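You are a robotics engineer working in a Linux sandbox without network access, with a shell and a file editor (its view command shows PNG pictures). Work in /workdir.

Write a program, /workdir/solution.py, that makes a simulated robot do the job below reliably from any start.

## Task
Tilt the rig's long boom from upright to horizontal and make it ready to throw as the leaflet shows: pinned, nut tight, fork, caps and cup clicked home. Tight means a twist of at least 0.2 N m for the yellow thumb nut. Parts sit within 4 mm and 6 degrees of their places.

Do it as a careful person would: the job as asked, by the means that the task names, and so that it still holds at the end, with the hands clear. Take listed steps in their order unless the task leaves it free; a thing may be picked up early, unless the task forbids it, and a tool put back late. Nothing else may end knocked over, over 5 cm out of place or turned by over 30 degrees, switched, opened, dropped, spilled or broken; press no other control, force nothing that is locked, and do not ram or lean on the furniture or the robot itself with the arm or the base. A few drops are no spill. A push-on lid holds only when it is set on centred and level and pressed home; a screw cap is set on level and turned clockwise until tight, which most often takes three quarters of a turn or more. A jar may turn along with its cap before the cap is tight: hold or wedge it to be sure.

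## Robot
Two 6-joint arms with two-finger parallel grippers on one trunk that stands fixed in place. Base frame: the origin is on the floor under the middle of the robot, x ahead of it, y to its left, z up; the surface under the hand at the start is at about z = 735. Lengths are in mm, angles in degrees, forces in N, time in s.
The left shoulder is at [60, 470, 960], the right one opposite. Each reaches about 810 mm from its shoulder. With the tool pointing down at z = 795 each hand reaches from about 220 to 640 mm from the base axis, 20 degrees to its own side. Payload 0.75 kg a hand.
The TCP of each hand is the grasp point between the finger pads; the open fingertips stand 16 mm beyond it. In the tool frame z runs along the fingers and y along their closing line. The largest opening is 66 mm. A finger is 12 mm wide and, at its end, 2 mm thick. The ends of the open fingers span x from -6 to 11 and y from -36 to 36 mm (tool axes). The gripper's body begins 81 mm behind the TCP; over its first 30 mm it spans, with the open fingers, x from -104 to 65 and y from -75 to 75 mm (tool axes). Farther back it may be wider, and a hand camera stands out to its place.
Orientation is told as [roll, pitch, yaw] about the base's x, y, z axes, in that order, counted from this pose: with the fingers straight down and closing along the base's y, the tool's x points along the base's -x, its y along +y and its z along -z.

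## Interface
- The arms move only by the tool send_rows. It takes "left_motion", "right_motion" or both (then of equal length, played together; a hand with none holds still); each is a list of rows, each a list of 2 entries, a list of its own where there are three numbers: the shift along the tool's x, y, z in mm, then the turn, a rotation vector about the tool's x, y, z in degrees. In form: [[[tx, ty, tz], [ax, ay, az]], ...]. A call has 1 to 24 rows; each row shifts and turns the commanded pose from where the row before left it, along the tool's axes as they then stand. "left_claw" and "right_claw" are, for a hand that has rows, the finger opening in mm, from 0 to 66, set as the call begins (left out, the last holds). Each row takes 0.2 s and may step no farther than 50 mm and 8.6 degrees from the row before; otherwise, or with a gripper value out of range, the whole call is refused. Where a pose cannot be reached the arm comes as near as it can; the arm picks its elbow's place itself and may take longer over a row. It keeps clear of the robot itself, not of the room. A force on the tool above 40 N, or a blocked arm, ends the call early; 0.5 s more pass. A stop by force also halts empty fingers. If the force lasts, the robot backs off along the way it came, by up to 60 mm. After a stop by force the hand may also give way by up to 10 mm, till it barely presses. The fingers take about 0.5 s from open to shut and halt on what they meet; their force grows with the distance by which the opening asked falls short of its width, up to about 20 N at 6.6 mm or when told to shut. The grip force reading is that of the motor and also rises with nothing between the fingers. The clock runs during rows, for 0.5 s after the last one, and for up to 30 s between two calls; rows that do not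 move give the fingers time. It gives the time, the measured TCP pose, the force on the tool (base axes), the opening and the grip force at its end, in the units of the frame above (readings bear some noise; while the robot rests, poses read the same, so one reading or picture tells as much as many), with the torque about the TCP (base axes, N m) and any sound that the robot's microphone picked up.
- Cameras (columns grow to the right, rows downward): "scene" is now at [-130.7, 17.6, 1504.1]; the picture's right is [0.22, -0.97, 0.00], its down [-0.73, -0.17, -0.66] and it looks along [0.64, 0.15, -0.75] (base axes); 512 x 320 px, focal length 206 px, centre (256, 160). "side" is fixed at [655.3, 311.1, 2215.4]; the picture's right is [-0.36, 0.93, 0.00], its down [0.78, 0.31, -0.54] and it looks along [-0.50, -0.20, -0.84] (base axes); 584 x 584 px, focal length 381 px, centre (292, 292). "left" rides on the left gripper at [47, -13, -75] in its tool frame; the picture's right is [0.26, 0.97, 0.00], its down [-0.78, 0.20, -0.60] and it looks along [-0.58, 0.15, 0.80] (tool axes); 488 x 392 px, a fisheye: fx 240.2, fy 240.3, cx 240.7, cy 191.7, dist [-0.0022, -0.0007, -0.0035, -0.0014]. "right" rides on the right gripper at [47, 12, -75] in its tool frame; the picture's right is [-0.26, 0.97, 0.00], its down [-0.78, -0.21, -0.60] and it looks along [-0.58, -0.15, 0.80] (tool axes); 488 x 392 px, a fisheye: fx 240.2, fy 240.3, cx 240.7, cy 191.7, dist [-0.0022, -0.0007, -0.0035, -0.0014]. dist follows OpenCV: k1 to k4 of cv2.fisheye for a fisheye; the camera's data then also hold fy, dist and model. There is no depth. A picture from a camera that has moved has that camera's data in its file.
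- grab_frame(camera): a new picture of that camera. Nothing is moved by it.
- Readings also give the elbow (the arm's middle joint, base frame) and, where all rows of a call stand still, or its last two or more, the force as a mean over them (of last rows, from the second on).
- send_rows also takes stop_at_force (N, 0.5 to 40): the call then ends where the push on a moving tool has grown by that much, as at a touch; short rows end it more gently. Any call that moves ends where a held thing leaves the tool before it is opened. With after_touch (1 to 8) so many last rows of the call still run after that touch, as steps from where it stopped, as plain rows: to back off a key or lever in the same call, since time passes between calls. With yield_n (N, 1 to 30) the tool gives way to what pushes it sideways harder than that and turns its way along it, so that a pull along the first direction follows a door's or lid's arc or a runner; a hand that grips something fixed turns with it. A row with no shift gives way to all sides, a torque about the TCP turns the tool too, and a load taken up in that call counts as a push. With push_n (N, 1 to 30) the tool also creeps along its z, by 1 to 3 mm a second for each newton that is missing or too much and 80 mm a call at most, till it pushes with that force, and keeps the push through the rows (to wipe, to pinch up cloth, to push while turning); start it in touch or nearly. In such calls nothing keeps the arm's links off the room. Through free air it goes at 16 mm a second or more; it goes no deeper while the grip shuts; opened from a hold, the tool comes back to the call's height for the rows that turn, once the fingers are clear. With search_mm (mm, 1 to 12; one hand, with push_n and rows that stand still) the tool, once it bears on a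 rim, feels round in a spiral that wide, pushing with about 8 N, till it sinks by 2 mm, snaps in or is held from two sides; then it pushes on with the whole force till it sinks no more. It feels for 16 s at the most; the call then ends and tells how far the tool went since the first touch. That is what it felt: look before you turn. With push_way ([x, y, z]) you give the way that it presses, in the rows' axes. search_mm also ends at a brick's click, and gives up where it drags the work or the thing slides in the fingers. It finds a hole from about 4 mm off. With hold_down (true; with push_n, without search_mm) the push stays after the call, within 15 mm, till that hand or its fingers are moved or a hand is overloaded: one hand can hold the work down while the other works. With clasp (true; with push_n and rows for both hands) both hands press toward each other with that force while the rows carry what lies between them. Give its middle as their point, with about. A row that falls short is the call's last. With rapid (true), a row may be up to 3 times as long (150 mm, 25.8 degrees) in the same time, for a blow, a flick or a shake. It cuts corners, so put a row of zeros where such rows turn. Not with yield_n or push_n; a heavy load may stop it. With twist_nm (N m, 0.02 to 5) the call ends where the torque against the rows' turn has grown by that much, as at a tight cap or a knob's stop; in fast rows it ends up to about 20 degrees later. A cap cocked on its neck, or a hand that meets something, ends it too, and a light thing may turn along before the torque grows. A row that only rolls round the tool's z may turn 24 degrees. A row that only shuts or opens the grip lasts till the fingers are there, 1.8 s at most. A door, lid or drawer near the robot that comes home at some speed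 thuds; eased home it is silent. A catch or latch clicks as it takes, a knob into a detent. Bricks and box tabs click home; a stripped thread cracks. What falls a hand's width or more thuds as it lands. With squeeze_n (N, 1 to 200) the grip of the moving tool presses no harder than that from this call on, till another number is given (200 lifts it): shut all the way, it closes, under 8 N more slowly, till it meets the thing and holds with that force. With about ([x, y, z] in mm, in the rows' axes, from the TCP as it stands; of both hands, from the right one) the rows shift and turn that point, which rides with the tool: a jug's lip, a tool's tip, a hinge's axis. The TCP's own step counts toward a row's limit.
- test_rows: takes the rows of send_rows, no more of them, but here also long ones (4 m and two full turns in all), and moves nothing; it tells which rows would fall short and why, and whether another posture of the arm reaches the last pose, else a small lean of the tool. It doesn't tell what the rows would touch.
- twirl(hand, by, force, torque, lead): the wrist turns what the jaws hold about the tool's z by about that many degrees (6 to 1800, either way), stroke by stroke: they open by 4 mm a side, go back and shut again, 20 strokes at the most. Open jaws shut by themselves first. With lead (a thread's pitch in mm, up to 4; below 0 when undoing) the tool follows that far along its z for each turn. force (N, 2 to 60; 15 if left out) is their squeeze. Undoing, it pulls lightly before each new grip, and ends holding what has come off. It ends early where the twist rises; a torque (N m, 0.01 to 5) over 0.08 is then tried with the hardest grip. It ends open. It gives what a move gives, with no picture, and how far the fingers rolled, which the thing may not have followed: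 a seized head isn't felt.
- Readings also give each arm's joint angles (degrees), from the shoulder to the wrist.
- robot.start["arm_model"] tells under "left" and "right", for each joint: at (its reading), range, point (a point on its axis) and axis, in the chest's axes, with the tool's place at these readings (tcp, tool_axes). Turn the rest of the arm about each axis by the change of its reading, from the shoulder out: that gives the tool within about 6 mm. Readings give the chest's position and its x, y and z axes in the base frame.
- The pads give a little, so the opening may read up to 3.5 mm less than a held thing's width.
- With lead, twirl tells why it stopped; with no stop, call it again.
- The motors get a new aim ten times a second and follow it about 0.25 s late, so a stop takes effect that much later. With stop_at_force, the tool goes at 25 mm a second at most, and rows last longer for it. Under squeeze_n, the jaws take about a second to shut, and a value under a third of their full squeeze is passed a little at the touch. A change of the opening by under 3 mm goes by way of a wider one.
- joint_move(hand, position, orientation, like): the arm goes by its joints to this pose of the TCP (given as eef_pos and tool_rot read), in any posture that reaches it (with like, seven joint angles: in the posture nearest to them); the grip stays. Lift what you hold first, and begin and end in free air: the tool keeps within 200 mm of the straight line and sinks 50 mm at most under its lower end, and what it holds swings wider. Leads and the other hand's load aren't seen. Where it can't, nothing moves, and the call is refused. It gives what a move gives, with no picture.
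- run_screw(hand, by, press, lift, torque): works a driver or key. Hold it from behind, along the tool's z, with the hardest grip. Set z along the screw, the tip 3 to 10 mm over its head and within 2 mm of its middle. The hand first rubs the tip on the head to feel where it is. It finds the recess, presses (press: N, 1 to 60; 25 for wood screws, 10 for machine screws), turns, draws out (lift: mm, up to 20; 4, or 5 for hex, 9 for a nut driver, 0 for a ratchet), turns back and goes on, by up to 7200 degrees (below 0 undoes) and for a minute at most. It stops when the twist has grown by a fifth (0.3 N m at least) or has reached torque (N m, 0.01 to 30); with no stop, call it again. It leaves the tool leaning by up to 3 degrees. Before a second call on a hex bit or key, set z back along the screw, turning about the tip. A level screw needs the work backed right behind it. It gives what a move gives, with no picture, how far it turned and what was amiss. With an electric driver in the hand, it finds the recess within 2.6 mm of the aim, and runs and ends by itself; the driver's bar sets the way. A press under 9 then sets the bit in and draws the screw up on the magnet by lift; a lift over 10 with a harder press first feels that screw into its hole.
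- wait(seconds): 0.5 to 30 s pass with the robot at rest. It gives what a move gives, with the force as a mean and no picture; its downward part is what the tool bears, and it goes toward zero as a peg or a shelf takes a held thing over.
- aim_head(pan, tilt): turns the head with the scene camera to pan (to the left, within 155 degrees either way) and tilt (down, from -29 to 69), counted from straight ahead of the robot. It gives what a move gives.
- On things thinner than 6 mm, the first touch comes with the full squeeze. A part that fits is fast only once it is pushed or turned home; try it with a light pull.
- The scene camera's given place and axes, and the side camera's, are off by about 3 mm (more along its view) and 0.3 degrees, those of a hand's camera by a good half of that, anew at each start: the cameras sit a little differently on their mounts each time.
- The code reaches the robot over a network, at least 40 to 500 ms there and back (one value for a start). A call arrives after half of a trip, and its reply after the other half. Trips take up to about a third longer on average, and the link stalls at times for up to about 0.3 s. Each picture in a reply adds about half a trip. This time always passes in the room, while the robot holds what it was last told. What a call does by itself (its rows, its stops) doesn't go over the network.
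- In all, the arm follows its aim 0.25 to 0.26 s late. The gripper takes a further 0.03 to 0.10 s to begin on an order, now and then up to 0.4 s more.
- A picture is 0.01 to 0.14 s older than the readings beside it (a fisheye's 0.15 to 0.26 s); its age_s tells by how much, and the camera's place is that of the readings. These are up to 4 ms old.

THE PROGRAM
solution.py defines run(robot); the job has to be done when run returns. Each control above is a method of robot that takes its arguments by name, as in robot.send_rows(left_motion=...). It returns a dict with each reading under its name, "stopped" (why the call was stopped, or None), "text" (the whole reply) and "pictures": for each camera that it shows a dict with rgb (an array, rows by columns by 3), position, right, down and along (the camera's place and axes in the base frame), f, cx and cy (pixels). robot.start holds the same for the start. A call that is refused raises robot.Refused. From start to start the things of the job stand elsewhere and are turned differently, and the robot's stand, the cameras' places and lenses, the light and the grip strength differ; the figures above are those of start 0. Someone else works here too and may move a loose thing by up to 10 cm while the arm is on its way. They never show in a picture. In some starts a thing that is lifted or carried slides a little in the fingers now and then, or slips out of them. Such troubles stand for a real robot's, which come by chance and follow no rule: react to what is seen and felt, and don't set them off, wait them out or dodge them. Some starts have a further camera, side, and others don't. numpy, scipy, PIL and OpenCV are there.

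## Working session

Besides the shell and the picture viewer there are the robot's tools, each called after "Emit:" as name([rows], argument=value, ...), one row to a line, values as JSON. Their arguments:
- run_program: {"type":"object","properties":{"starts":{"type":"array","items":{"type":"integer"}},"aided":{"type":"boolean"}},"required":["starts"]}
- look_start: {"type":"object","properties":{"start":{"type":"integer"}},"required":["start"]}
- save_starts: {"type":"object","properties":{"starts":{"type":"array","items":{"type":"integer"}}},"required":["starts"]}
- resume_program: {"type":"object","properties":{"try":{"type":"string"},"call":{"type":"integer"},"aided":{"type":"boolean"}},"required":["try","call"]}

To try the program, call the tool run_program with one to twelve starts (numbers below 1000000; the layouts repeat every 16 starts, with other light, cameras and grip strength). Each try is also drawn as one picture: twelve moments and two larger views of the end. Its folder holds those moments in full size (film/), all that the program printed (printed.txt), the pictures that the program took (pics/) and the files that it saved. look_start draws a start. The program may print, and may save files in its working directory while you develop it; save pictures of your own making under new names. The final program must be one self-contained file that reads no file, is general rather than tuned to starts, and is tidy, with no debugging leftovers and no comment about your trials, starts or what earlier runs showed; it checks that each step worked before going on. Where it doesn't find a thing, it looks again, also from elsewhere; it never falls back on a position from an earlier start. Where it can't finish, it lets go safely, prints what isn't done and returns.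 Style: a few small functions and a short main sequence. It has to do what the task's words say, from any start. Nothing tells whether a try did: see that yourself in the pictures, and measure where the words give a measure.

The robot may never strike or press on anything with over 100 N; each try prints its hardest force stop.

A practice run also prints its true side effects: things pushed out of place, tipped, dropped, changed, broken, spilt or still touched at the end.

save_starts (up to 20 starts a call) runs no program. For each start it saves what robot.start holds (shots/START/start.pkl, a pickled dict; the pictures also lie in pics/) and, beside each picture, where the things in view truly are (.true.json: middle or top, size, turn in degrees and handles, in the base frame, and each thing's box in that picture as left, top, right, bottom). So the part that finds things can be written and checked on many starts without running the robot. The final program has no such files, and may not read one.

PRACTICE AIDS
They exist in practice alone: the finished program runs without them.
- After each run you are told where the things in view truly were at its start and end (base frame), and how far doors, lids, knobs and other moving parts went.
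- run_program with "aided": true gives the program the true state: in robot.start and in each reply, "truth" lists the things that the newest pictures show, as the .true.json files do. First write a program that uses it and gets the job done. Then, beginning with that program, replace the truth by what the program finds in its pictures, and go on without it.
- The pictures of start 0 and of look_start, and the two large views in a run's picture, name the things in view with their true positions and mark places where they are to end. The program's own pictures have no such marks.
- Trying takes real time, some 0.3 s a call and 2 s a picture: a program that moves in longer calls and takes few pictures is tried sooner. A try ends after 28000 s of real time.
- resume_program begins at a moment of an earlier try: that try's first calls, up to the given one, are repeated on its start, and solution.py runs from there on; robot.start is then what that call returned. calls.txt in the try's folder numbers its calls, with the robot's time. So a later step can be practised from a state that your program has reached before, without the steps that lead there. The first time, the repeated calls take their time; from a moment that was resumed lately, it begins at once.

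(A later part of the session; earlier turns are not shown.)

```bash
cd /workdir; ls; ls w w/src runs; wc -l w/src/*.py w/*.py solution.py; cat solution.py
```

```text
pics
runs
shots
solution.py
start0
w
runs:
002_start0
003_start0
004_start0
005_start4
006_start2
006_start5
007_start0
007_start1
007_start2
007_start3
007_start4
007_start5
007_start6
007_start7
008_start10
008_start11
009_start0
010_start0
011_start0
012_start0
013_start0
014_start0
015_start0
016_start0
016_start2
017_start0
017_start2

w:
P_rig.pkl
__pycache__
base0.py
bundle.py
cam0.py
dev.py
err.pkl
hook.py
jd.py
k1.py
kin0.py
mod1.py
mod2.py
mont.py
ov.py
src
sv.py
t.py
tr.sh
v.py

w/src:
__pycache__
a_geom.py
b_models.py
c_vision.py
d_arm.py
e_world.py
f_see.py
g_plan.py
h_work.py
   235 w/src/a_geom.py
   171 w/src/b_models.py
   278 w/src/c_vision.py
   288 w/src/d_arm.py
   144 w/src/e_world.py
   290 w/src/f_see.py
   107 w/src/g_plan.py
   369 w/src/h_work.py
    33 w/base0.py
    48 w/bundle.py
    13 w/cam0.py
    59 w/dev.py
    93 w/hook.py
    34 w/jd.py
    47 w/k1.py
    26 w/kin0.py
    78 w/mod1.py
    32 w/mod2.py
    20 w/mont.py
    16 w/ov.py
    62 w/sv.py
     8 w/t.py
    17 w/v.py
    16 solution.py
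  2484 total
import sys; sys.path[:0]=['/workdir/w','/workdir/w/src']
from hook import *
import h_work as S
standard(S)
def run(robot):
    robot=Log(robot)
    try:
        world=S.begin(robot); checkpoint('begin',world)
        for part in world.parts[1:]: S.attempt(S.bring_forward,world,part)
        for k,part in enumerate(world.parts[:10]):
            say('#####',part.name)
            if not S.attempt(S.mount,world,part): break
            checkpoint(f'p{k}',world)
            if k==0: S.attempt(S.lower_boom,world); checkpoint('boom',world)
    except S.Trouble as e: print('trouble',e)
    finally: robot.save()
```

```bash
cd /workdir/w/src; cat a_geom.py b_models.py
```

```text
"""Ready the throwing boom: fork, boom, pin, extension, caps, cup, discs, nut and ball.

Lengths are in mm and angles in degrees. A pose is a 4 x 4 matrix.
"""
import contextlib
import copy
import functools
import itertools

import cv2
import numpy as np
from scipy.linalg import block_diag
from scipy.spatial import ConvexHull
from scipy.spatial.transform import Rotation

X, Y, Z = np.eye(3)
RAD = np.pi / 180
TABLE = 735.0


# ---------------------------------------------------------------- poses

def unit(v):
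    v = np.asarray(v, float)
    return v / np.maximum(np.linalg.norm(v, axis=-1, keepdims=True), 1e-9)


def pose(p=(0, 0, 0), R=np.eye(3)):
    T = np.eye(4)
    T[:3, :3], T[:3, 3] = R, p
    return T


def shift(x=0.0, y=0.0, z=0.0):
    return pose((x, y, z))


def turn(vector):
    return pose(R=cv2.Rodrigues(np.asarray(vector, float) * RAD)[0])


def inv(T):
    return pose(-T[:3, 3] @ T[:3, :3], T[:3, :3].T)


def carry(T, points):
    return np.asarray(points, float) @ T[:3, :3].T + T[:3, 3]


def moved(T, d):
    return pose(T[:3, 3] + d, T[:3, :3])


def twist(x):
    """The pose of a shift and a rotation vector."""
    return pose(x[:3], turn(x[3:6])[:3, :3])


def untwist(T):
    return np.r_[T[:3, 3], Rotation.from_matrix(T[:3, :3]).as_rotvec(degrees=True)]


def angle(a, b):
    return np.arccos(np.clip(unit(a) @ unit(b), -1, 1)) / RAD


def between(a, b):
    """The shortest turn that takes direction a to direction b."""
    axis = np.cross(a, b)
    if np.linalg.norm(axis) < 1e-6:
        axis = np.cross(a, X if abs(unit(a)[0]) < 0.7 else Y)
    return turn(unit(axis) * angle(a, b))


def slope(f, x, h=1e-3):
    f0 = f(x)
    return np.array([(f(x + d) - f0) / h for d in h * np.eye(len(x))]).T


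# ---------------------------------------------------------------- shapes

class Shape:
    """Convex solids, for hiding and collision, and samples of their edges, for fitting to pictures.

    An edge sample is a point, its direction, the normals of the two faces that meet there, the
    rounding, its solid and a mark (1 where it is the rim of a dark hole).
    """

    def __init__(self, colour=None):
        self.colour, self.planes, self.first, self.clouds = colour, np.zeros((0, 4)), [], []
        self.edges, self.rounds, self.points = np.zeros((0, 16)), [], np.zeros((0, 3))

    def hull(self, corners):
        corners = np.asarray(corners, float)
        hull = ConvexHull(corners)
        self.first.append(len(self.planes))
        self.planes = np.vstack([self.planes, np.unique(hull.equations.round(5), axis=0)])
        pairs = {tuple(sorted(p)) for s in hull.simplices for p in itertools.combinations(s, 2)}
        along = np.vstack([np.linspace(corners[a], corners[b], 2 + int(np.linalg.norm(corners[a] - corners[b]) / 6))
                           for a, b in sorted(pairs)])
        spaced = along[np.unique(along // 6, axis=0, return_index=True)[1]]
        self.clouds.append(np.vstack([corners[hull.vertices], spaced]))
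        self.points = np.vstack(self.clouds)
        self.low, self.high = self.points.min(axis=0), self.points.max(axis=0)
        self.middle = (self.low + self.high) / 2
        self.size = np.linalg.norm(self.points - self.middle, axis=1).max()
        return self

    def edge(self, points, along, one, other, bevel, step, mark=0):
        rows = np.zeros((len(points), 16))
        rows[:, 0:3], rows[:, 3:6], rows[:, 6:9], rows[:, 9:12] = points, along, one, other
        rows[:, 12:] = bevel, len(self.first) - 1, mark, step
        self.edges = np.vstack([self.edges, rows])

    def line(self, a, b, one, other, bevel=0.0, mark=0):
        a, b = np.asarray(a, float), np.asarray(b, float)
        length = np.linalg.norm(b - a)
        n = max(2, int(length / 2 + 0.37))
        self.edge(a + np.outer((np.arange(n) + 0.5) / n, b - a), unit(b - a), one, other, bevel, length / n, mark)
        return self

    def box(self, xs, ys, zs, bevel=0.0, T=np.eye(4), drawn=True, corner=1.0):
        span = np.sort(np.array([xs, ys, zs], float))
        self.hull(carry(T, list(itertools.product(*span))))
        for k, a, b in itertools.product(range(3) if drawn else (), (0, 1), (0, 1)):
            i, j = (k + 1) % 3, (k + 2) % 3
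            ends = np.zeros((2, 3))
            ends[:, k] = span[k] + np.array([1, -1]) * min(bevel + corner, 0.4 * np.ptp(span[k]))
            ends[:, i], ends[:, j] = span[i, a] + bevel * (1 - 2 * a), span[j, b] + bevel * (1 - 2 * b)
            self.line(*carry(T, ends), T[:3, i] * (2 * a - 1), T[:3, j] * (2 * b - 1), bevel)
        return self

    def circle(self, centre, normal, radius, bevel=0.0, mark=0):
        frame = between(Z, normal)[:3, :3]
        n = max(10, int(radius * 3 + 0.37))
        a = 2 * np.pi * np.arange(n) / n
        out = np.c_[np.cos(a), np.sin(a), 0 * a] @ frame.T
        self.edge(centre + out * (radius - bevel) - frame[:, 2] * bevel, np.cross(frame[:, 2], out), frame[:, 2],
                  -out if mark else out, bevel, 2 * np.pi * radius / n, mark)
        return self

    def holes(self, centres, normal, radius):
        for centre in centres:
            self.circle(np.asarray(centre, float), normal, radius, mark=1)
        return self

    def rod(self, a, b, radius, bevel=(0.0, 0.0), drawn=True):
        """A cylinder from a to b; a bevel of None leaves that end's rim undrawn."""
        a, b = np.asarray(a, float), np.asarray(b, float)
        t = np.arange(16) * np.pi / 8
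        ring = radius * np.c_[np.cos(t), np.sin(t), 0 * t] @ between(Z, b - a)[:3, :3].T
        self.hull(np.vstack([a + ring, b + ring]))
        if drawn:
            axis = unit(b - a)
            for end, normal, rounding in ((a, -axis, bevel[0]), (b, axis, bevel[1])):
                if rounding is not None:
                    self.circle(end, normal, radius, rounding)
            self.rounds.append((a + axis * (bevel[0] or 0), b - axis * (bevel[1] or 0), radius, len(self.first) - 1))
        return self

    def ball(self, centre, radius):
        centre = np.asarray(centre, float)
        self.hull(centre + radius * unit([p for p in itertools.product((-1, 0, 1), repeat=3) if any(p)]))
        self.rounds.append((centre, centre, radius, len(self.first) - 1))
        return self

    def inner(self):
        """Some points spread through the shape, well within its outline."""
        points = np.random.default_rng(0).uniform(self.low, self.high, (3000, 3))
        points = points[self.gap(points) < -1.2]
        chosen = [np.linalg.norm(points - self.middle, axis=1).argmin()]
        for _ in range(47):
            chosen.append(np.linalg.norm(points[:, None] - points[chosen], axis=2).min(axis=1).argmax())
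        return points[chosen]

    def gap(self, points):
        """A lower bound of each point's distance from the shape; below zero inside it."""
        return np.maximum.reduceat(points @ self.planes[:, :3].T + self.planes[:, 3], self.first, axis=1).min(axis=1)

    def hides(self, eye, points, grow=0.0, own=None):
        """Which of the points the shape hides from the eye."""
        start = self.planes[:, :3] @ eye + self.planes[:, 3] - grow
        rate = (points - eye) @ self.planes[:, :3].T
        t = -start / np.where(np.abs(rate) < 1e-9, 1e-9, rate)
        enter = np.maximum.reduceat(np.where(rate < 0, t, 0), self.first, axis=1)
        leave = np.minimum.reduceat(np.where(rate >= 0, t, 1), self.first, axis=1)
        hit = (enter < leave) & (enter < 1)
        if own is not None:
            hit[np.arange(len(points)), own] = False
        return hit.any(axis=1)

    def facing(self, eye):
        """Every edge as seen from the eye: points, directions, outward sides, lengths, kinds and solids.

        The kind is 0 for a crease, 1 for an outline, 2 for a hole's rim and -1 for one turned away.
        """
        e = self.edges
        view = unit(eye - e[:, 0:3])
        a, b = np.sum(view * e[:, 6:9], 1), np.sum(view * e[:, 9:12], 1)
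        kind = np.where(e[:, 14] > 0, np.where(a > 0.22, 2, -1), np.where(a * b < 0, 1, np.where(np.minimum(a, b) > 0.15, 0, -1)))
        out = np.where((kind == 1)[:, None], unit(np.abs(b)[:, None] * e[:, 6:9] + np.abs(a)[:, None] * e[:, 9:12]),
                       unit(e[:, 6:9] + e[:, 9:12]))
        rows = [np.c_[e[:, 0:3] + out * e[:, 12:13], e[:, 3:6], np.where(e[:, 14:15] > 0, -e[:, 9:12], out), e[:, 15], kind, e[:, 13]]]
        rows += [round_outline(eye, *one) for one in self.rounds]
        return np.vstack(rows)


def apart(a, b, T, enough):
    """The distance between shape a and shape b at pose T in a's frame."""
    least = enough
    for shape, points in ((a, carry(T, b.points)), (b, carry(inv(T), a.points))):
        near = points[np.all((points > shape.low - enough) & (points < shape.high + enough), axis=1)]
        if len(near):
            least = min(least, shape.gap(near).min())
    return least


def round_outline(eye, a, b, radius, solid):
    """The outline of a cylinder's side, or of a ball, as seen from the eye."""
    length = np.linalg.norm(b - a)
    if length == 0:
        frame = between(Z, eye - a)[:3, :3]
        t = np.arange(80) * np.pi / 40
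        sine = min(radius / np.linalg.norm(eye - a), 0.99)
        out = np.c_[np.cos(t) * np.sqrt(1 - sine ** 2), np.sin(t) * np.sqrt(1 - sine ** 2), 0 * t + sine] @ frame.T
        points, along, step = a + radius * out, unit(np.cross(frame[:, 2], out)), radius * np.pi / 40
    else:
        axis, n = (b - a) / length, max(2, int(length / 2 + 0.37))
        flat = eye - a - axis * ((eye - a) @ axis)
        sine = min(radius / max(np.linalg.norm(flat), 1e-6), 0.99)
        out = np.repeat([unit(flat) * sine + side * np.cross(axis, unit(flat)) * np.sqrt(1 - sine ** 2) for side in (1, -1)], n, 0)
        points = a + np.outer(np.tile((np.arange(n) + 0.5) / n, 2), b - a) + radius * out
        along, step = np.tile(axis, (2 * n, 1)), length / n
    return np.c_[points, along, out, np.tile([step, 1, solid], (len(points), 1))]
from a_geom import *


# ---------------------------------------------------------------- the kit and the hands
# The rig's frame lies on the table under the pivot, and the boom's at the pivot; the long arm points along -y.
# A colour is (log red / green, log blue / green) in a picture balanced on the table's wood.

WOOD, BLACK, GREY, WHITE = (0.18, -0.29), (0.06, -0.1), (0.04, -0.07), (0.04, -0.11)
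SAME = np.eye(4)
PAD = 4.2  # the middle of the finger pads, along the tool's x


def rig_shape():
    s = Shape().box((-41.8, 41.8), (-184.9, 75), (0, 8), 0.5, corner=2)
    s.holes([(x, 50 - 10 * k, 8) for x in (-34, 34) for k in range(22)], Z, 2.35)
    for x, y in itertools.product((-30, 30), (65, -175)):
        s.circle(np.array([x, y, 9.5]), Z, 3.65, 0.5)
    s.box((-16.3, 16.3), (-112.3, -87.7), (7, 22), 1)
    for g in (-1, 1):
        s.line((g * 8.3, -104.3, 22), (g * 8.3, -95.7, 22), Z, -g * X, mark=1)
        s.line((-7.3, -100 + g * 5.3, 22), (7.3, -100 + g * 5.3, 22), Z, -g * Y, mark=1)
    for g in (-1, 1):
        s.box((g * 13.9, g * 22.1), (-6.2, 6.2), (7, 114), 0.8, corner=5)
        s.box((g * 13, g * 22), (-55, 55), (8, 21), drawn=False)
        for h in (-1, 1):
            foot, top = np.array([0, h * 40, 13.1]), np.array([0, h * 6, 71.5])
            s.box((g * 22, g * 30.1), (-4.9, 4.9), (-5, 72.6), 0.8, moved(between(Z, top - foot), foot), corner=5)
    return s.rod((-13, 0, 100), (13, 0, 100), 10, drawn=False)


def boom_shape():
    s = Shape().box((-8, 8), (-192.8, 82), (-5.9, 5.9), 0.8, corner=3)
    for g in (-1, 1):
        s.holes([(g * 8, 10 * k - 0.4, 0) for k in range(-18, 8)], g * X, 2.4)
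    for y in (-148, -184):
        s.rod((0, y, 5.9), (0, y, 24.3), 2.75, (None, 0.5))
    return s.rod((0, 65, 5.9), (0, 65, 9), 12).rod((0, 65, 9), (0, 65, 57.2), 3.75, (None, 0.3))


def holder_shape():
    s = Shape().box((-29, 29), (-72, 69), (0, 8), 0.5).box((-16, 16), (-53, -29), (8, 23), 0.8)
    return s.rod((0, 32, 8), (0, 32, 12), 17, (None, 0.3)).holes([(0, 32, 12)], Z, 14)


def leaflet_shape():
    s = Shape().hull([(x, y, z) for x, z in ((0, 0), (132, 267), (193, 0)) for y in (-210, 210)])
    foot, top, front = np.array([0, 210, 1]), np.array([66, 210, 133]), unit((-2, 0, 1))
    for g in (-1, 1):
        s.line(foot * [1, g, 1], top * [1, g, 1], front, unit(g * Y - 3 * front))
    return s.line(foot * [1, -1, 1], foot, front, unit(-Z - 3 * front))


def fork_shape():
    s = Shape((-0.38, -0.16)).box((-7.7, 7.7), (-4.8, 4.8), (0, 11.5), 0.5).box((-9, 9), (-9.05, 9.05), (10.6, 83.9), 0.8)
    for g in (-1, 1):
        s.holes([(g * 9, 0, 19.7 + 10 * k) for k in range(5)], g * X, 2.35)
    for g in (-1, 1):
        s.box((g * 9.1, g * 16.4), (-9.05, 9.05), (69.8, 111), 1.2)
        s.holes([(g * 16.4, 0, 100.4)], g * X, 3.1).holes([(g * 9.1, 0, 100.4)], -g * X, 3.1)
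    return s


def pin_shape():
    s = Shape((0.76, -0.2)).box((-10, 10), (-9, 9), (-9, 9), 3)
    return s.rod((10, 0, 0), (47.3, 0, 0), 2.85, (None, None)).ball((47.3, 0, 0), 2.85)


def extension_shape():
    s = Shape(WHITE).box((-8.8, 8.8), (-148, 9.3), (0, 10.1), 0.6, corner=4)
    for z, normal in ((10.1, Z), (0, -Z)):
        s.holes([(0, 0, z), (0, -36, z)], normal, 3.25).holes([(0, -51.2 - 10 * k, z) for k in range(8)], normal, 2.55)
    return s.rod((0, -138.5, 10.1), (0, -138.5, 18), 2.9, (None, 0.5))


def round_shape(colour, radius, height, bevel, bore=None):
    s = Shape(colour).rod((0, 0, 0), (0, 0, height), radius, bevel)
    return s.holes([(0, 0, height)], Z, bore) if bore else s


def finger_edges(opening):
    """The fingers' sharp edges in the tool's frame."""
    s = Shape().hull(np.vstack([np.eye(3), -np.ones(3)]) - 300 * Z)
    far, near, tip = np.array([-1.2, -0.1, 16.4]), np.array([8.2, 3.2, 16.4]), np.array([10, 0, 16.4])
    lines = [(far, (-27.4, 7.2, -56), 0.03, 0.85, (-0.1, -1, 0.1), (-1, 0, 0.35)),
             (near, (18.8, 25.6, -36), 0.03, 0.8, (1, 0, 0.16), (0, 1, 0.4)), (far, tip, 0.1, 0.9, -Y, Z)]
    for g, (a, b, begin, end, one, other) in itertools.product((-1, 1), lines):
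        mirror = np.array([1, g, 1])
        s.line(*((a + (b - a) * t + Y * opening / 2) * mirror for t in (begin, end)), unit(one) * mirror, unit(other) * mirror)
    return s


def add_fingers(s, opening):
    blade = [(x, y, 16) for x in (-1, 10) for y in (0, 2.5)] + [(19, 5, -36), (19, 25.6, -36)]
    blade += [(x, y, -56) for x in (-27.4, 19) for y in (7.2, 25.6)]
    root = [(x, y, z) for x, z in ((18, -36), (25, -43), (28, -50), (27, -58), (22, -81), (-26, -81), (-27, -56)) for y in (6.5, 25.6)]
    for g, corners in itertools.product((-1, 1), (blade, root)):
        s.hull((corners + Y * opening / 2) * [1, g, 1])
    return s


@functools.lru_cache(None)
def finger_shape(opening):
    """What the hand hides from its own camera."""
    return add_fingers(Shape(), opening).box((-60, -30), (-300, 300), (-111, -54), drawn=False)


@functools.lru_cache(None)
def hand_shape(sign, opening):
    s = add_fingers(Shape(), opening)
    for box in (((-24, 26), (-75, 75), (-111, -78)), ((-105, -20), (-25, 25), (-136, -98)),
                ((20, 66), (0, 26 * sign), (-100, -70)), ((-32, 32), (-32, 32), (-225, -111))):
        s.box(*box, drawn=False)
    return s


class Thing:
    """Something on the table. A part also has ways to rest, turns that leave it alike, and places to grip it.

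    A grip is a point, the closing line, the width there and a cost. The nose is the point that enters its seat first.
    """

    def __init__(self, name, shape, rests=(SAME,), twins=(SAME,), grips=(), mass=0.02, nose=(0, 0, 0)):
        self.name, self.shape, self.mass, self.nose = name, shape, mass, np.array(nose, float)
        self.twins, self.grips, self.round = np.array(twins), grips, len(twins) > 4
        self.rests = [moved(T, -Z * carry(T, shape.points)[:, 2].min()) for T in rests]
        self.pose, self.fixed, self.merit, self.last = None, shape.colour is None, 0.0, None

    def middle(self):
        return carry(self.pose, self.shape.middle)

    def lose(self):
        """Keep only where it was last."""
        if self.pose is not None:
            self.last, self.pose, self.fixed, self.merit = self.middle(), None, False, 0.0

    def holds(self):
        """Every way to hold it: the tool's poses in its frame, the widths and the costs. The nut goes on the wrist's axis."""
        found = []
        for (point, line, width, cost), a, (depth, shallow) in itertools.product(
                self.grips, range(0, 360, 15), ((11, 0), (7, 0.1), (4.5, 0.3), (3, 0.9))):
            T = pose(point) @ between(Y, line) @ turn(Y * a) @ shift(-0.5 if self.name == "nut" else -PAD, 0, depth - 16)
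            if min(apart(hand_shape(sign, round(width) + 4), self.shape, inv(T), 2) for sign in (-1, 1)) > 0.5:
                found.append((T, width, cost + shallow))
        return [np.array(column) for column in zip(*found)]


def boom():
    return Thing("boom", boom_shape(), grips=[((0, -y, 0), g * line, width, (170 - y) / 200) for y in (60, 130, 166) for g in (-1, 1)
                                              for line, width in ((X, 16), (Z, 11.8))])


def kit():
    """The loose parts, in the leaflet's order."""
    spun = [turn(Z * a) for a in range(0, 360, 15)]
    side, over = turn(X * 90), turn(X * 180)
    fork = Thing("fork", fork_shape(), (SAME, side, turn(Y * 82.8)), (SAME, turn(Z * 180)), [
        ((0, 0, 77), Y, 18, 0), ((0, 0, 55), Y, 18, 0), ((0, 0, 52), X, 18, 0), ((0, 0, 80), X, 33, 0.1), ((0, 0, 101), X, 33, 0.5)], 0.04)
    pin = Thing("pin", pin_shape(), (SAME, turn(Y * -90)), [turn(X * a) for a in range(0, 360, 90)], [((-1, 0, 0), Y, 18, 0)], nose=(50, 0, 0))
    extension = Thing("extension", extension_shape(), (SAME, turn(Y * 90), turn(Y * -90), turn(X * -3.1) @ turn(Y * 180)), nose=(0, -18, 0),
                      grips=[((0, y, z), g * X, 17.6, cost) for y, cost in ((-18, 0.8), (-45, 0), (-70, 0.3), (-100, 1.5))
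                             for z in (6, 8) for g in (-1, 1)])
    cap = round_shape(BLACK, 7.4, 14, (0.3, 1.7))
    caps = [Thing("cap", cap, (SAME, side), spun, [((0, 0, 8), Y, 15, 0)]) for _ in range(2)]
    cup = round_shape((0.46, 0.16), 23, 24, (0.5, 0.5), 20).holes([(0, 0, 9.8)], Z, 3.35)
    cup = Thing("cup", cup, (SAME, over, side), spun, [((0, 0, 14), Y, 46, 0)])
    disc = round_shape(GREY, 25, 11.9, (0.7, 0.7), 4.75)
    discs = [Thing("disc", disc, (SAME,), spun, [((0, 0, 7), Y, 50, 0)], 0.15) for _ in range(3)]
    nut = Thing("nut", round_shape((0.2, -0.95), 12.8, 15, (0.8, 0.8), 4.4), (SAME, side), spun, [((0, 0, 9), Y, 25, 0)])
    ball = Thing("ball", Shape((0.6, -0.74)).ball((0, 0, 0), 26), (SAME,), spun, [((0, 0, 0), Y, 52, 0)])
    return [fork, pin, extension, *caps, cup, *discs, nut, ball]
```

```bash
cd /workdir/w/src; cat c_vision.py
```

```text
from b_models import *


# ---------------------------------------------------------------- pictures

class View:
    """A picture, its lens and the camera's pose in the base frame."""

    def __init__(self, picture):
        self.rgb = np.asarray(picture["rgb"], np.float32)
        self.smooth = cv2.GaussianBlur(self.rgb, (0, 0), 0.6)
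        self.focal = np.array([picture["f"], picture.get("fy", picture["f"])], float)
        self.centre = np.array([picture["cx"], picture["cy"]], float) - 0.5
        self.dist = picture.get("dist")
        axes = Rotation.from_matrix(np.array([picture["right"], picture["down"], picture["along"]]).T)
        self.pose = pose(picture["position"], axes.as_matrix())
        self.fingers, self.tints = [], {}
        lit = cv2.morphologyEx((self.smooth.max(axis=2) > 5).astype(np.uint8), cv2.MORPH_CLOSE, np.ones((9, 9), np.uint8))
        self.usable = cv2.erode(lit, np.ones((9, 9), np.uint8), borderValue=0) > 0

    def bent(self, theta):
        return theta * (1 + sum(k * theta ** (2 * i + 2) for i, k in enumerate(self.dist)))

    def project(self, points):
        """Pixels of points given in the camera's frame."""
        if self.dist is None:
            return points[..., :2] / np.maximum(points[..., 2:], 1e-3) * self.focal + self.centre
        r = np.maximum(np.hypot(points[..., 0], points[..., 1]), 1e-9)
        scale = self.bent(np.minimum(np.arctan2(r, points[..., 2]), 1.6)) / r
        return points[..., :2] * scale[..., None] * self.focal + self.centre

    def pixels(self, points):
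        return self.project(carry(inv(self.pose), points))

    def rays(self, pixels):
        """Directions in the base frame."""
        flat = (np.asarray(pixels, float) - self.centre) / self.focal
        r = np.maximum(np.linalg.norm(flat, axis=-1, keepdims=True), 1e-9)
        theta = np.arctan(r) if self.dist is None else r
        for _ in range(0 if self.dist is None else 4):
            theta = theta + r - self.bent(np.minimum(theta, 1.4)) - np.maximum(theta - 1.4, 0)
        return np.concatenate([flat / r * np.sin(theta), np.cos(theta)], axis=-1) @ self.pose[:3, :3].T

    def on_level(self, pixels, height):
        rays = self.rays(pixels)
        return self.pose[:3, 3] + rays * (height - self.pose[2, 3]) / np.minimum(rays[..., 2:], -1e-3)

    def inside(self, pixels):
        col, row = np.round(pixels).astype(int).T
        rows, cols = self.usable.shape
        return (col >= 0) & (col < cols) & (row >= 0) & (row < rows) & self.usable[np.clip(row, 0, rows - 1), np.clip(col, 0, cols - 1)]

    def open_to(self, points, blockers=()):
        """Which points, in the camera's frame, show in the picture; blockers are shapes with poses in that frame."""
        seen = self.inside(self.project(points)) & (points[:, 2] > 1)
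        for shape, T, grow in list(blockers) + self.fingers:
            if seen.any():
                back = inv(T)
                seen[seen] = ~shape.hides(back[:3, 3], carry(back, points[seen]), grow)
        return seen

    def hues(self):
        """Each pixel's colour and lightness, balanced on the table's wood."""
        grid = np.mgrid[4:self.rgb.shape[1]:6, 4:self.rgb.shape[0]:6].reshape(2, -1).T
        ground, (red, green, blue) = self.on_level(grid, TABLE), self.smooth[grid[:, 1], grid[:, 0]].T
        wood = (ground[:, 0] > 220) & (ground[:, 0] < 750) & (np.abs(ground[:, 1] + 100) < 600) & (green > 45)
        wood &= (red > 1.2 * blue) & (red < 2.6 * blue) & (red > green) & (red < 1.5 * green)
        white = np.median(np.c_[red, green, blue][wood], axis=0) if wood.sum() > 20 else np.array([190, 155, 112])
        level = np.log(self.smooth * (np.array([200, 165, 120]) / white).astype(np.float32) + 12)
        return level[..., ::2] - level[..., 1:2], level.mean(axis=2) - 5.136

    def tint(self, colour):
        """How much each pixel has this colour rather than the table's, from 0 to 1."""
        if colour not in self.tints:
            hue, light = self.hues
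            way = np.subtract(colour, WOOD, dtype=np.float32)
            span = np.linalg.norm(way)
            off = hue - np.float32(WOOD)
            along, across = off @ way / span ** 2, off @ (way[::-1] * np.float32([1, -1])) / span
            if colour == BLACK:
                tint = np.clip((-0.5 - light) / 0.5, 0, 1) * np.exp(-(across / 0.18) ** 4)
            elif colour in (GREY, WHITE):
                tint = np.interp(along, (0.15, 0.75, 1.45, 1.85), (0, 1, 1, 0)) * np.exp(-(across / 0.09) ** 4)
                tint *= np.interp(light, (-1.6, -1.2, 0.22, 0.36) if colour == GREY else (-0.75, -0.1, 2, 3), (0, 1, 1, 0))
            else:
                tint = np.clip(1.4 * along - 0.1, 0, 1) * np.exp(-(across / (0.08 + 0.25 * span * np.maximum(along, 0))) ** 4)
            self.tints[colour] = tint.astype(np.float32)
        return self.tints[colour]

    def odd(self):
        """How unlike the table's wood each pixel is, from 0 to 1."""
        hue, light = self.hues
        off = hue - np.float32(WOOD)
        return np.clip(np.maximum(np.linalg.norm(off, axis=2) / 0.12 - 0.6, -light / 0.2 - 3), 0, 1)

    def free(self):
        """The pixels that the hand leaves free."""
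        free = self.usable.copy()
        for shape, T, _ in self.fingers:
            free &= ~self.outline(shape, self.pose @ T, 2)
        return free

    def outline(self, shape, T, grow=0):
        """The pixels that a shape at pose T in the base frame covers."""
        mask = np.zeros(self.usable.shape, np.uint8)
        for cloud in shape.clouds:
            points = carry(inv(self.pose) @ T, cloud)
            pixels = self.project(points[points[:, 2] > 0.1 * np.abs(points[:, :2]).max(axis=1)])
            if len(pixels) > 2:
                cv2.fillConvexPoly(mask, cv2.convexHull(np.round(pixels * 8).astype(np.int32)), 1, shift=3)
        return cv2.dilate(mask, np.ones((2 * grow + 1,) * 2, np.uint8)) > 0


def sample(image, pixels):
    pixels = np.asarray(pixels, np.float32)
    return cv2.remap(image, pixels[..., 0], pixels[..., 1], cv2.INTER_LINEAR, borderMode=cv2.BORDER_REPLICATE)


class Trace:
    """The visible edges of a shape at pose T in the camera's frame, and the picture's edges near each of them."""

    def __init__(self, view, shape, T, blockers=(), reach=4.0):
        self.view, self.colour, eye = view, shape.colour, inv(T)[:3, 3]
        rows = shape.facing(eye)
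        rows = rows[rows[:, 10] >= 0]
        rows = rows[~shape.hides(eye, rows[:, :3] + 0.5 * unit(eye - rows[:, :3]), 0.25, rows[:, 11].astype(int))]
        seen = view.open_to(carry(T, rows[:, :3]), blockers)
        rows, self.shown = rows[seen], seen.sum() / max(len(seen), 1)
        self.points, self.kind = rows[:, :3], rows[:, 10]
        self.pixels = view.project(carry(T, self.points))
        along = (view.project(carry(T, self.points + 0.1 * rows[:, 3:6])) - self.pixels) * 10
        out = view.project(carry(T, self.points + 0.1 * rows[:, 6:9])) - self.pixels
        self.normal = unit(np.c_[along[:, 1], -along[:, 0]])
        self.normal *= np.where(np.sum(self.normal * out, 1) < 0, -1, 1)[:, None]
        sharp = np.clip(2.4 * view.focal[0] / np.linalg.norm(self.points - eye, axis=1) - 0.7, 0.01, 1)
        self.weight = np.minimum(np.linalg.norm(along, axis=1) * rows[:, 9] / 4, 1) * np.choose(self.kind.astype(int), [0.3, 1, sharp])
        if len(rows) and reach:
            self.search(reach)

    def profile(self, reach):
        """The strength of the picture's edges across each sample, every half pixel."""
        steps = np.arange(-reach - 1, reach + 1.01, 0.5)
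        line = self.pixels[:, None] + self.normal[:, None] * steps[:, None]
        side = self.normal[:, None, ::-1] * [0.6, -0.6]
        colours = (sample(self.view.smooth, line + side) + sample(self.view.smooth, line - side)) / 2
        change = colours[:, 2:] - colours[:, :-2]
        size = np.where((self.kind == 2)[:, None], np.maximum(change.mean(axis=2), 0), np.sqrt(np.mean(change ** 2, axis=2)))
        return size / (colours.mean(axis=(1, 2))[:, None] + 25)

    def search(self, reach):
        size = self.profile(reach)
        left, mid, right = size[:, :-2], size[:, 1:-1], size[:, 2:]
        peak = np.where((mid > left) & (mid >= right), mid, 0)
        place = np.arange(-reach, reach + 0.01, 0.5) + 0.25 * np.clip((right - left) / np.maximum(2 * mid - left - right, 1e-6), -1, 1)
        if self.colour is not None:
            within = sample(self.view.tint(self.colour), self.pixels[:, None] + self.normal[:, None] * (place[..., None] - 2))
            peak = peak * np.where((self.kind == 1)[:, None], np.clip(2 * within, 0.1, 1), 1)
        best = np.argsort(-peak, axis=1)[:, :3]
        self.places = np.take_along_axis(place, best, 1)
        peak = np.take_along_axis(peak, best, 1)
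        self.strength = peak ** 2 / (peak ** 2 + 0.035 ** 2) * np.sqrt(peak / np.maximum(peak[:, :1], 1e-6))

    def misfit(self, T, width):
        """Each sample's distance from its edge in pixels, its weight, and its slope by a twist of the shape."""
        at = carry(T, self.points)
        pixels = self.view.project(at)
        off = np.sum((pixels - self.pixels) * self.normal, 1)[:, None] - self.places
        trust = self.strength / (1 + (off / width) ** 2) ** 2
        pick = np.arange(len(off)), trust.argmax(axis=1)
        push = np.stack([np.sum((self.view.project(at + 0.05 * axis) - pixels) * self.normal, 1) for axis in T[:3, :3].T], 1) * 20
        return off[pick], trust[pick] * self.weight, np.c_[push, np.cross(self.points, push) * RAD]

    def share(self, T):
        """The share of the visible edges that the picture bears out."""
        return self.misfit(T, 1.5)[1].sum() / self.weight.sum() if len(self.points) else 0.0


PIXEL_NOISE = 0.7


def fit(terms, prior, start=None, reaches=(6, 3, 2)):
    """Fit parameters x to pictures. A term is (view, shape, x -> pose in the camera's frame, x -> blockers).

    prior holds the spread of each parameter about zero, or is an information matrix.
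    Returns x, the information that the pictures gave, the share of edges borne out, and their amount.
    """
    prior = np.diag(1 / np.square(prior, dtype=float)) if np.ndim(prior) == 1 else prior
    x = np.zeros(len(prior)) if start is None else np.array(start, float)
    for reach in reaches:
        traces = [(Trace(view, shape, place(x), blockers(x), reach), place) for view, shape, place, blockers in terms]
        traces = [(trace, place) for trace, place in traces if len(trace.points)]
        chains = [slope(lambda v, back=inv(place(x)): small_twist(back @ place(v)), x) for _, place in traces]
        for width in np.geomspace(reach, max(reach / 3, 1.0), 4):
            told, pull = np.zeros_like(prior), -prior @ x
            for (trace, place), chain in zip(traces, chains):
                off, weight, rate = trace.misfit(place(x), width)
                rate = rate @ chain
                told += rate.T @ (rate * weight[:, None]) / PIXEL_NOISE ** 2
                pull -= rate.T @ (off * weight) / PIXEL_NOISE ** 2
            x = x + np.linalg.solve(told + prior, pull)
    amount = sum(trace.weight.sum() for trace, _ in traces)
    return x, told, sum(trace.share(place(x)) * trace.weight.sum() for trace, place in traces) / max(amount, 1e-6), amount


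def small_twist(T):
    return np.r_[T[:3, 3], np.array([T[2, 1] - T[1, 2], T[0, 2] - T[2, 0], T[1, 0] - T[0, 1]]) / (2 * RAD)]


def edge_maps(view, blur):
    """How strong the picture's edges are across each of eight directions."""
    dx, dy = (cv2.Sobel(view.smooth, cv2.CV_32F, *order) / 8 for order in ((1, 0), (0, 1)))
    level = cv2.GaussianBlur(view.smooth.mean(axis=2), (0, 0), 3) + 25
    maps = []
    for a in np.arange(8) * np.pi / 8:
        across, along = (np.mean((dx * np.cos(b) + dy * np.sin(b)) ** 2, axis=2) / level ** 2 for b in (a, a + np.pi / 2))
        size = np.maximum(across - along, 0) / (across + along + 0.04 ** 2) * view.usable
        size = cv2.GaussianBlur(size.astype(np.float32), (0, 0), blur)
        maps.append(size - 0.7 * cv2.GaussianBlur(size, (0, 0), 6))
    return np.array(maps)


def few(traces, places, count):
    """Some evenly spread edge samples, in the camera's frame, and which of the eight directions each faces."""
    points = np.vstack([carry(T, trace.points) for trace, T in zip(traces, places)])
    normal, weight = np.vstack([t.normal for t in traces]), np.concatenate([t.weight for t in traces])
    keep = np.searchsorted(np.cumsum(weight), np.linspace(0, weight.sum(), count + 2)[1:-1])
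    return points[keep].astype(np.float32), np.round(np.arctan2(normal[keep, 1], normal[keep, 0]) * 8 / np.pi).astype(int) % 8


def agreement(view, maps, points, way):
    """How well each set of points lies on the picture's edges."""
    pixels = view.project(points)
    col, row = (np.clip(np.round(pixels[..., k]), 0, maps.shape[2 - k] - 1).astype(int) for k in (0, 1))
    return maps[way, row, col].mean(axis=1)


def peaks(scores, places, count):
    """The best few of the scores whose places lie more than 1 apart."""
    scores, found = np.array(scores), []
    for _ in range(count):
        found.append(scores.argmax())
        scores[np.linalg.norm(places - places[found[-1]], axis=1) < 1] = -np.inf
    return found


def swings(view, traces, places, limit, count=4):
    """Turns of the camera, best first, that lay the traced shapes on the picture's edges."""
    maps, (points, way) = edge_maps(view, 1.2), few(traces, places, 400)
    flat, roll = np.arange(-limit, limit + 0.01, 0.45), np.arange(-limit, limit + 0.01, 1.5)
    grid = np.array([v for v in itertools.product(flat, flat, roll) if np.linalg.norm(v) <= 1.1 * limit])
    turns = grid @ between(Z, points.mean(axis=0))[:3, :3].T
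    scores = [agreement(view, maps, points @ Rotation.from_rotvec(some, degrees=True).as_matrix().astype(np.float32), way)
              for some in np.array_split(turns, 1 + len(turns) // 1000)]
    return turns[peaks(np.concatenate(scores), grid * [1, 1, 0.3], count)]


def on_table(T, x):
    """A pose after a slide and a turn on the table."""
    return moved(pose(T[:3, 3], turn(Z * x[2])[:3, :3] @ T[:3, :3]), (x[0], x[1], 0))


def sweep(view, shapes, spots, yaws, blockers=()):
    """The pose on the table at which these shapes, each at its own offset, best lie on the picture's edges."""
    maps, back, middle, scores = edge_maps(view, 1.3), inv(view.pose), spots.mean(axis=0), []
    offsets = ((spots - middle) @ view.pose[:3, :3]).astype(np.float32)
    for yaw in yaws:
        places = [back @ pose(middle) @ turn(Z * yaw) @ T for _, T in shapes]
        points, way = few([Trace(view, shape, T, reach=0) for (shape, _), T in zip(shapes, places)], places, 90)
        scores.append(agreement(view, maps, points + offsets[:, None], way))
    grid, fits = np.array([(*spot[:2], yaw) for yaw in yaws for spot in spots]), []
    for k in peaks(np.concatenate(scores), grid / [25, 25, 12], 10):
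        start = on_table(shift(z=TABLE), grid[k])
        terms = [(view, shape, lambda x, T=T: back @ on_table(start, x) @ T, lambda x: blockers) for shape, T in shapes]
        x, _, share, _ = fit(terms, (30, 30, 10), reaches=(4, 3, 2))
        fits.append((share, on_table(start, x)))
    return max(fits, key=lambda found: found[0])
```

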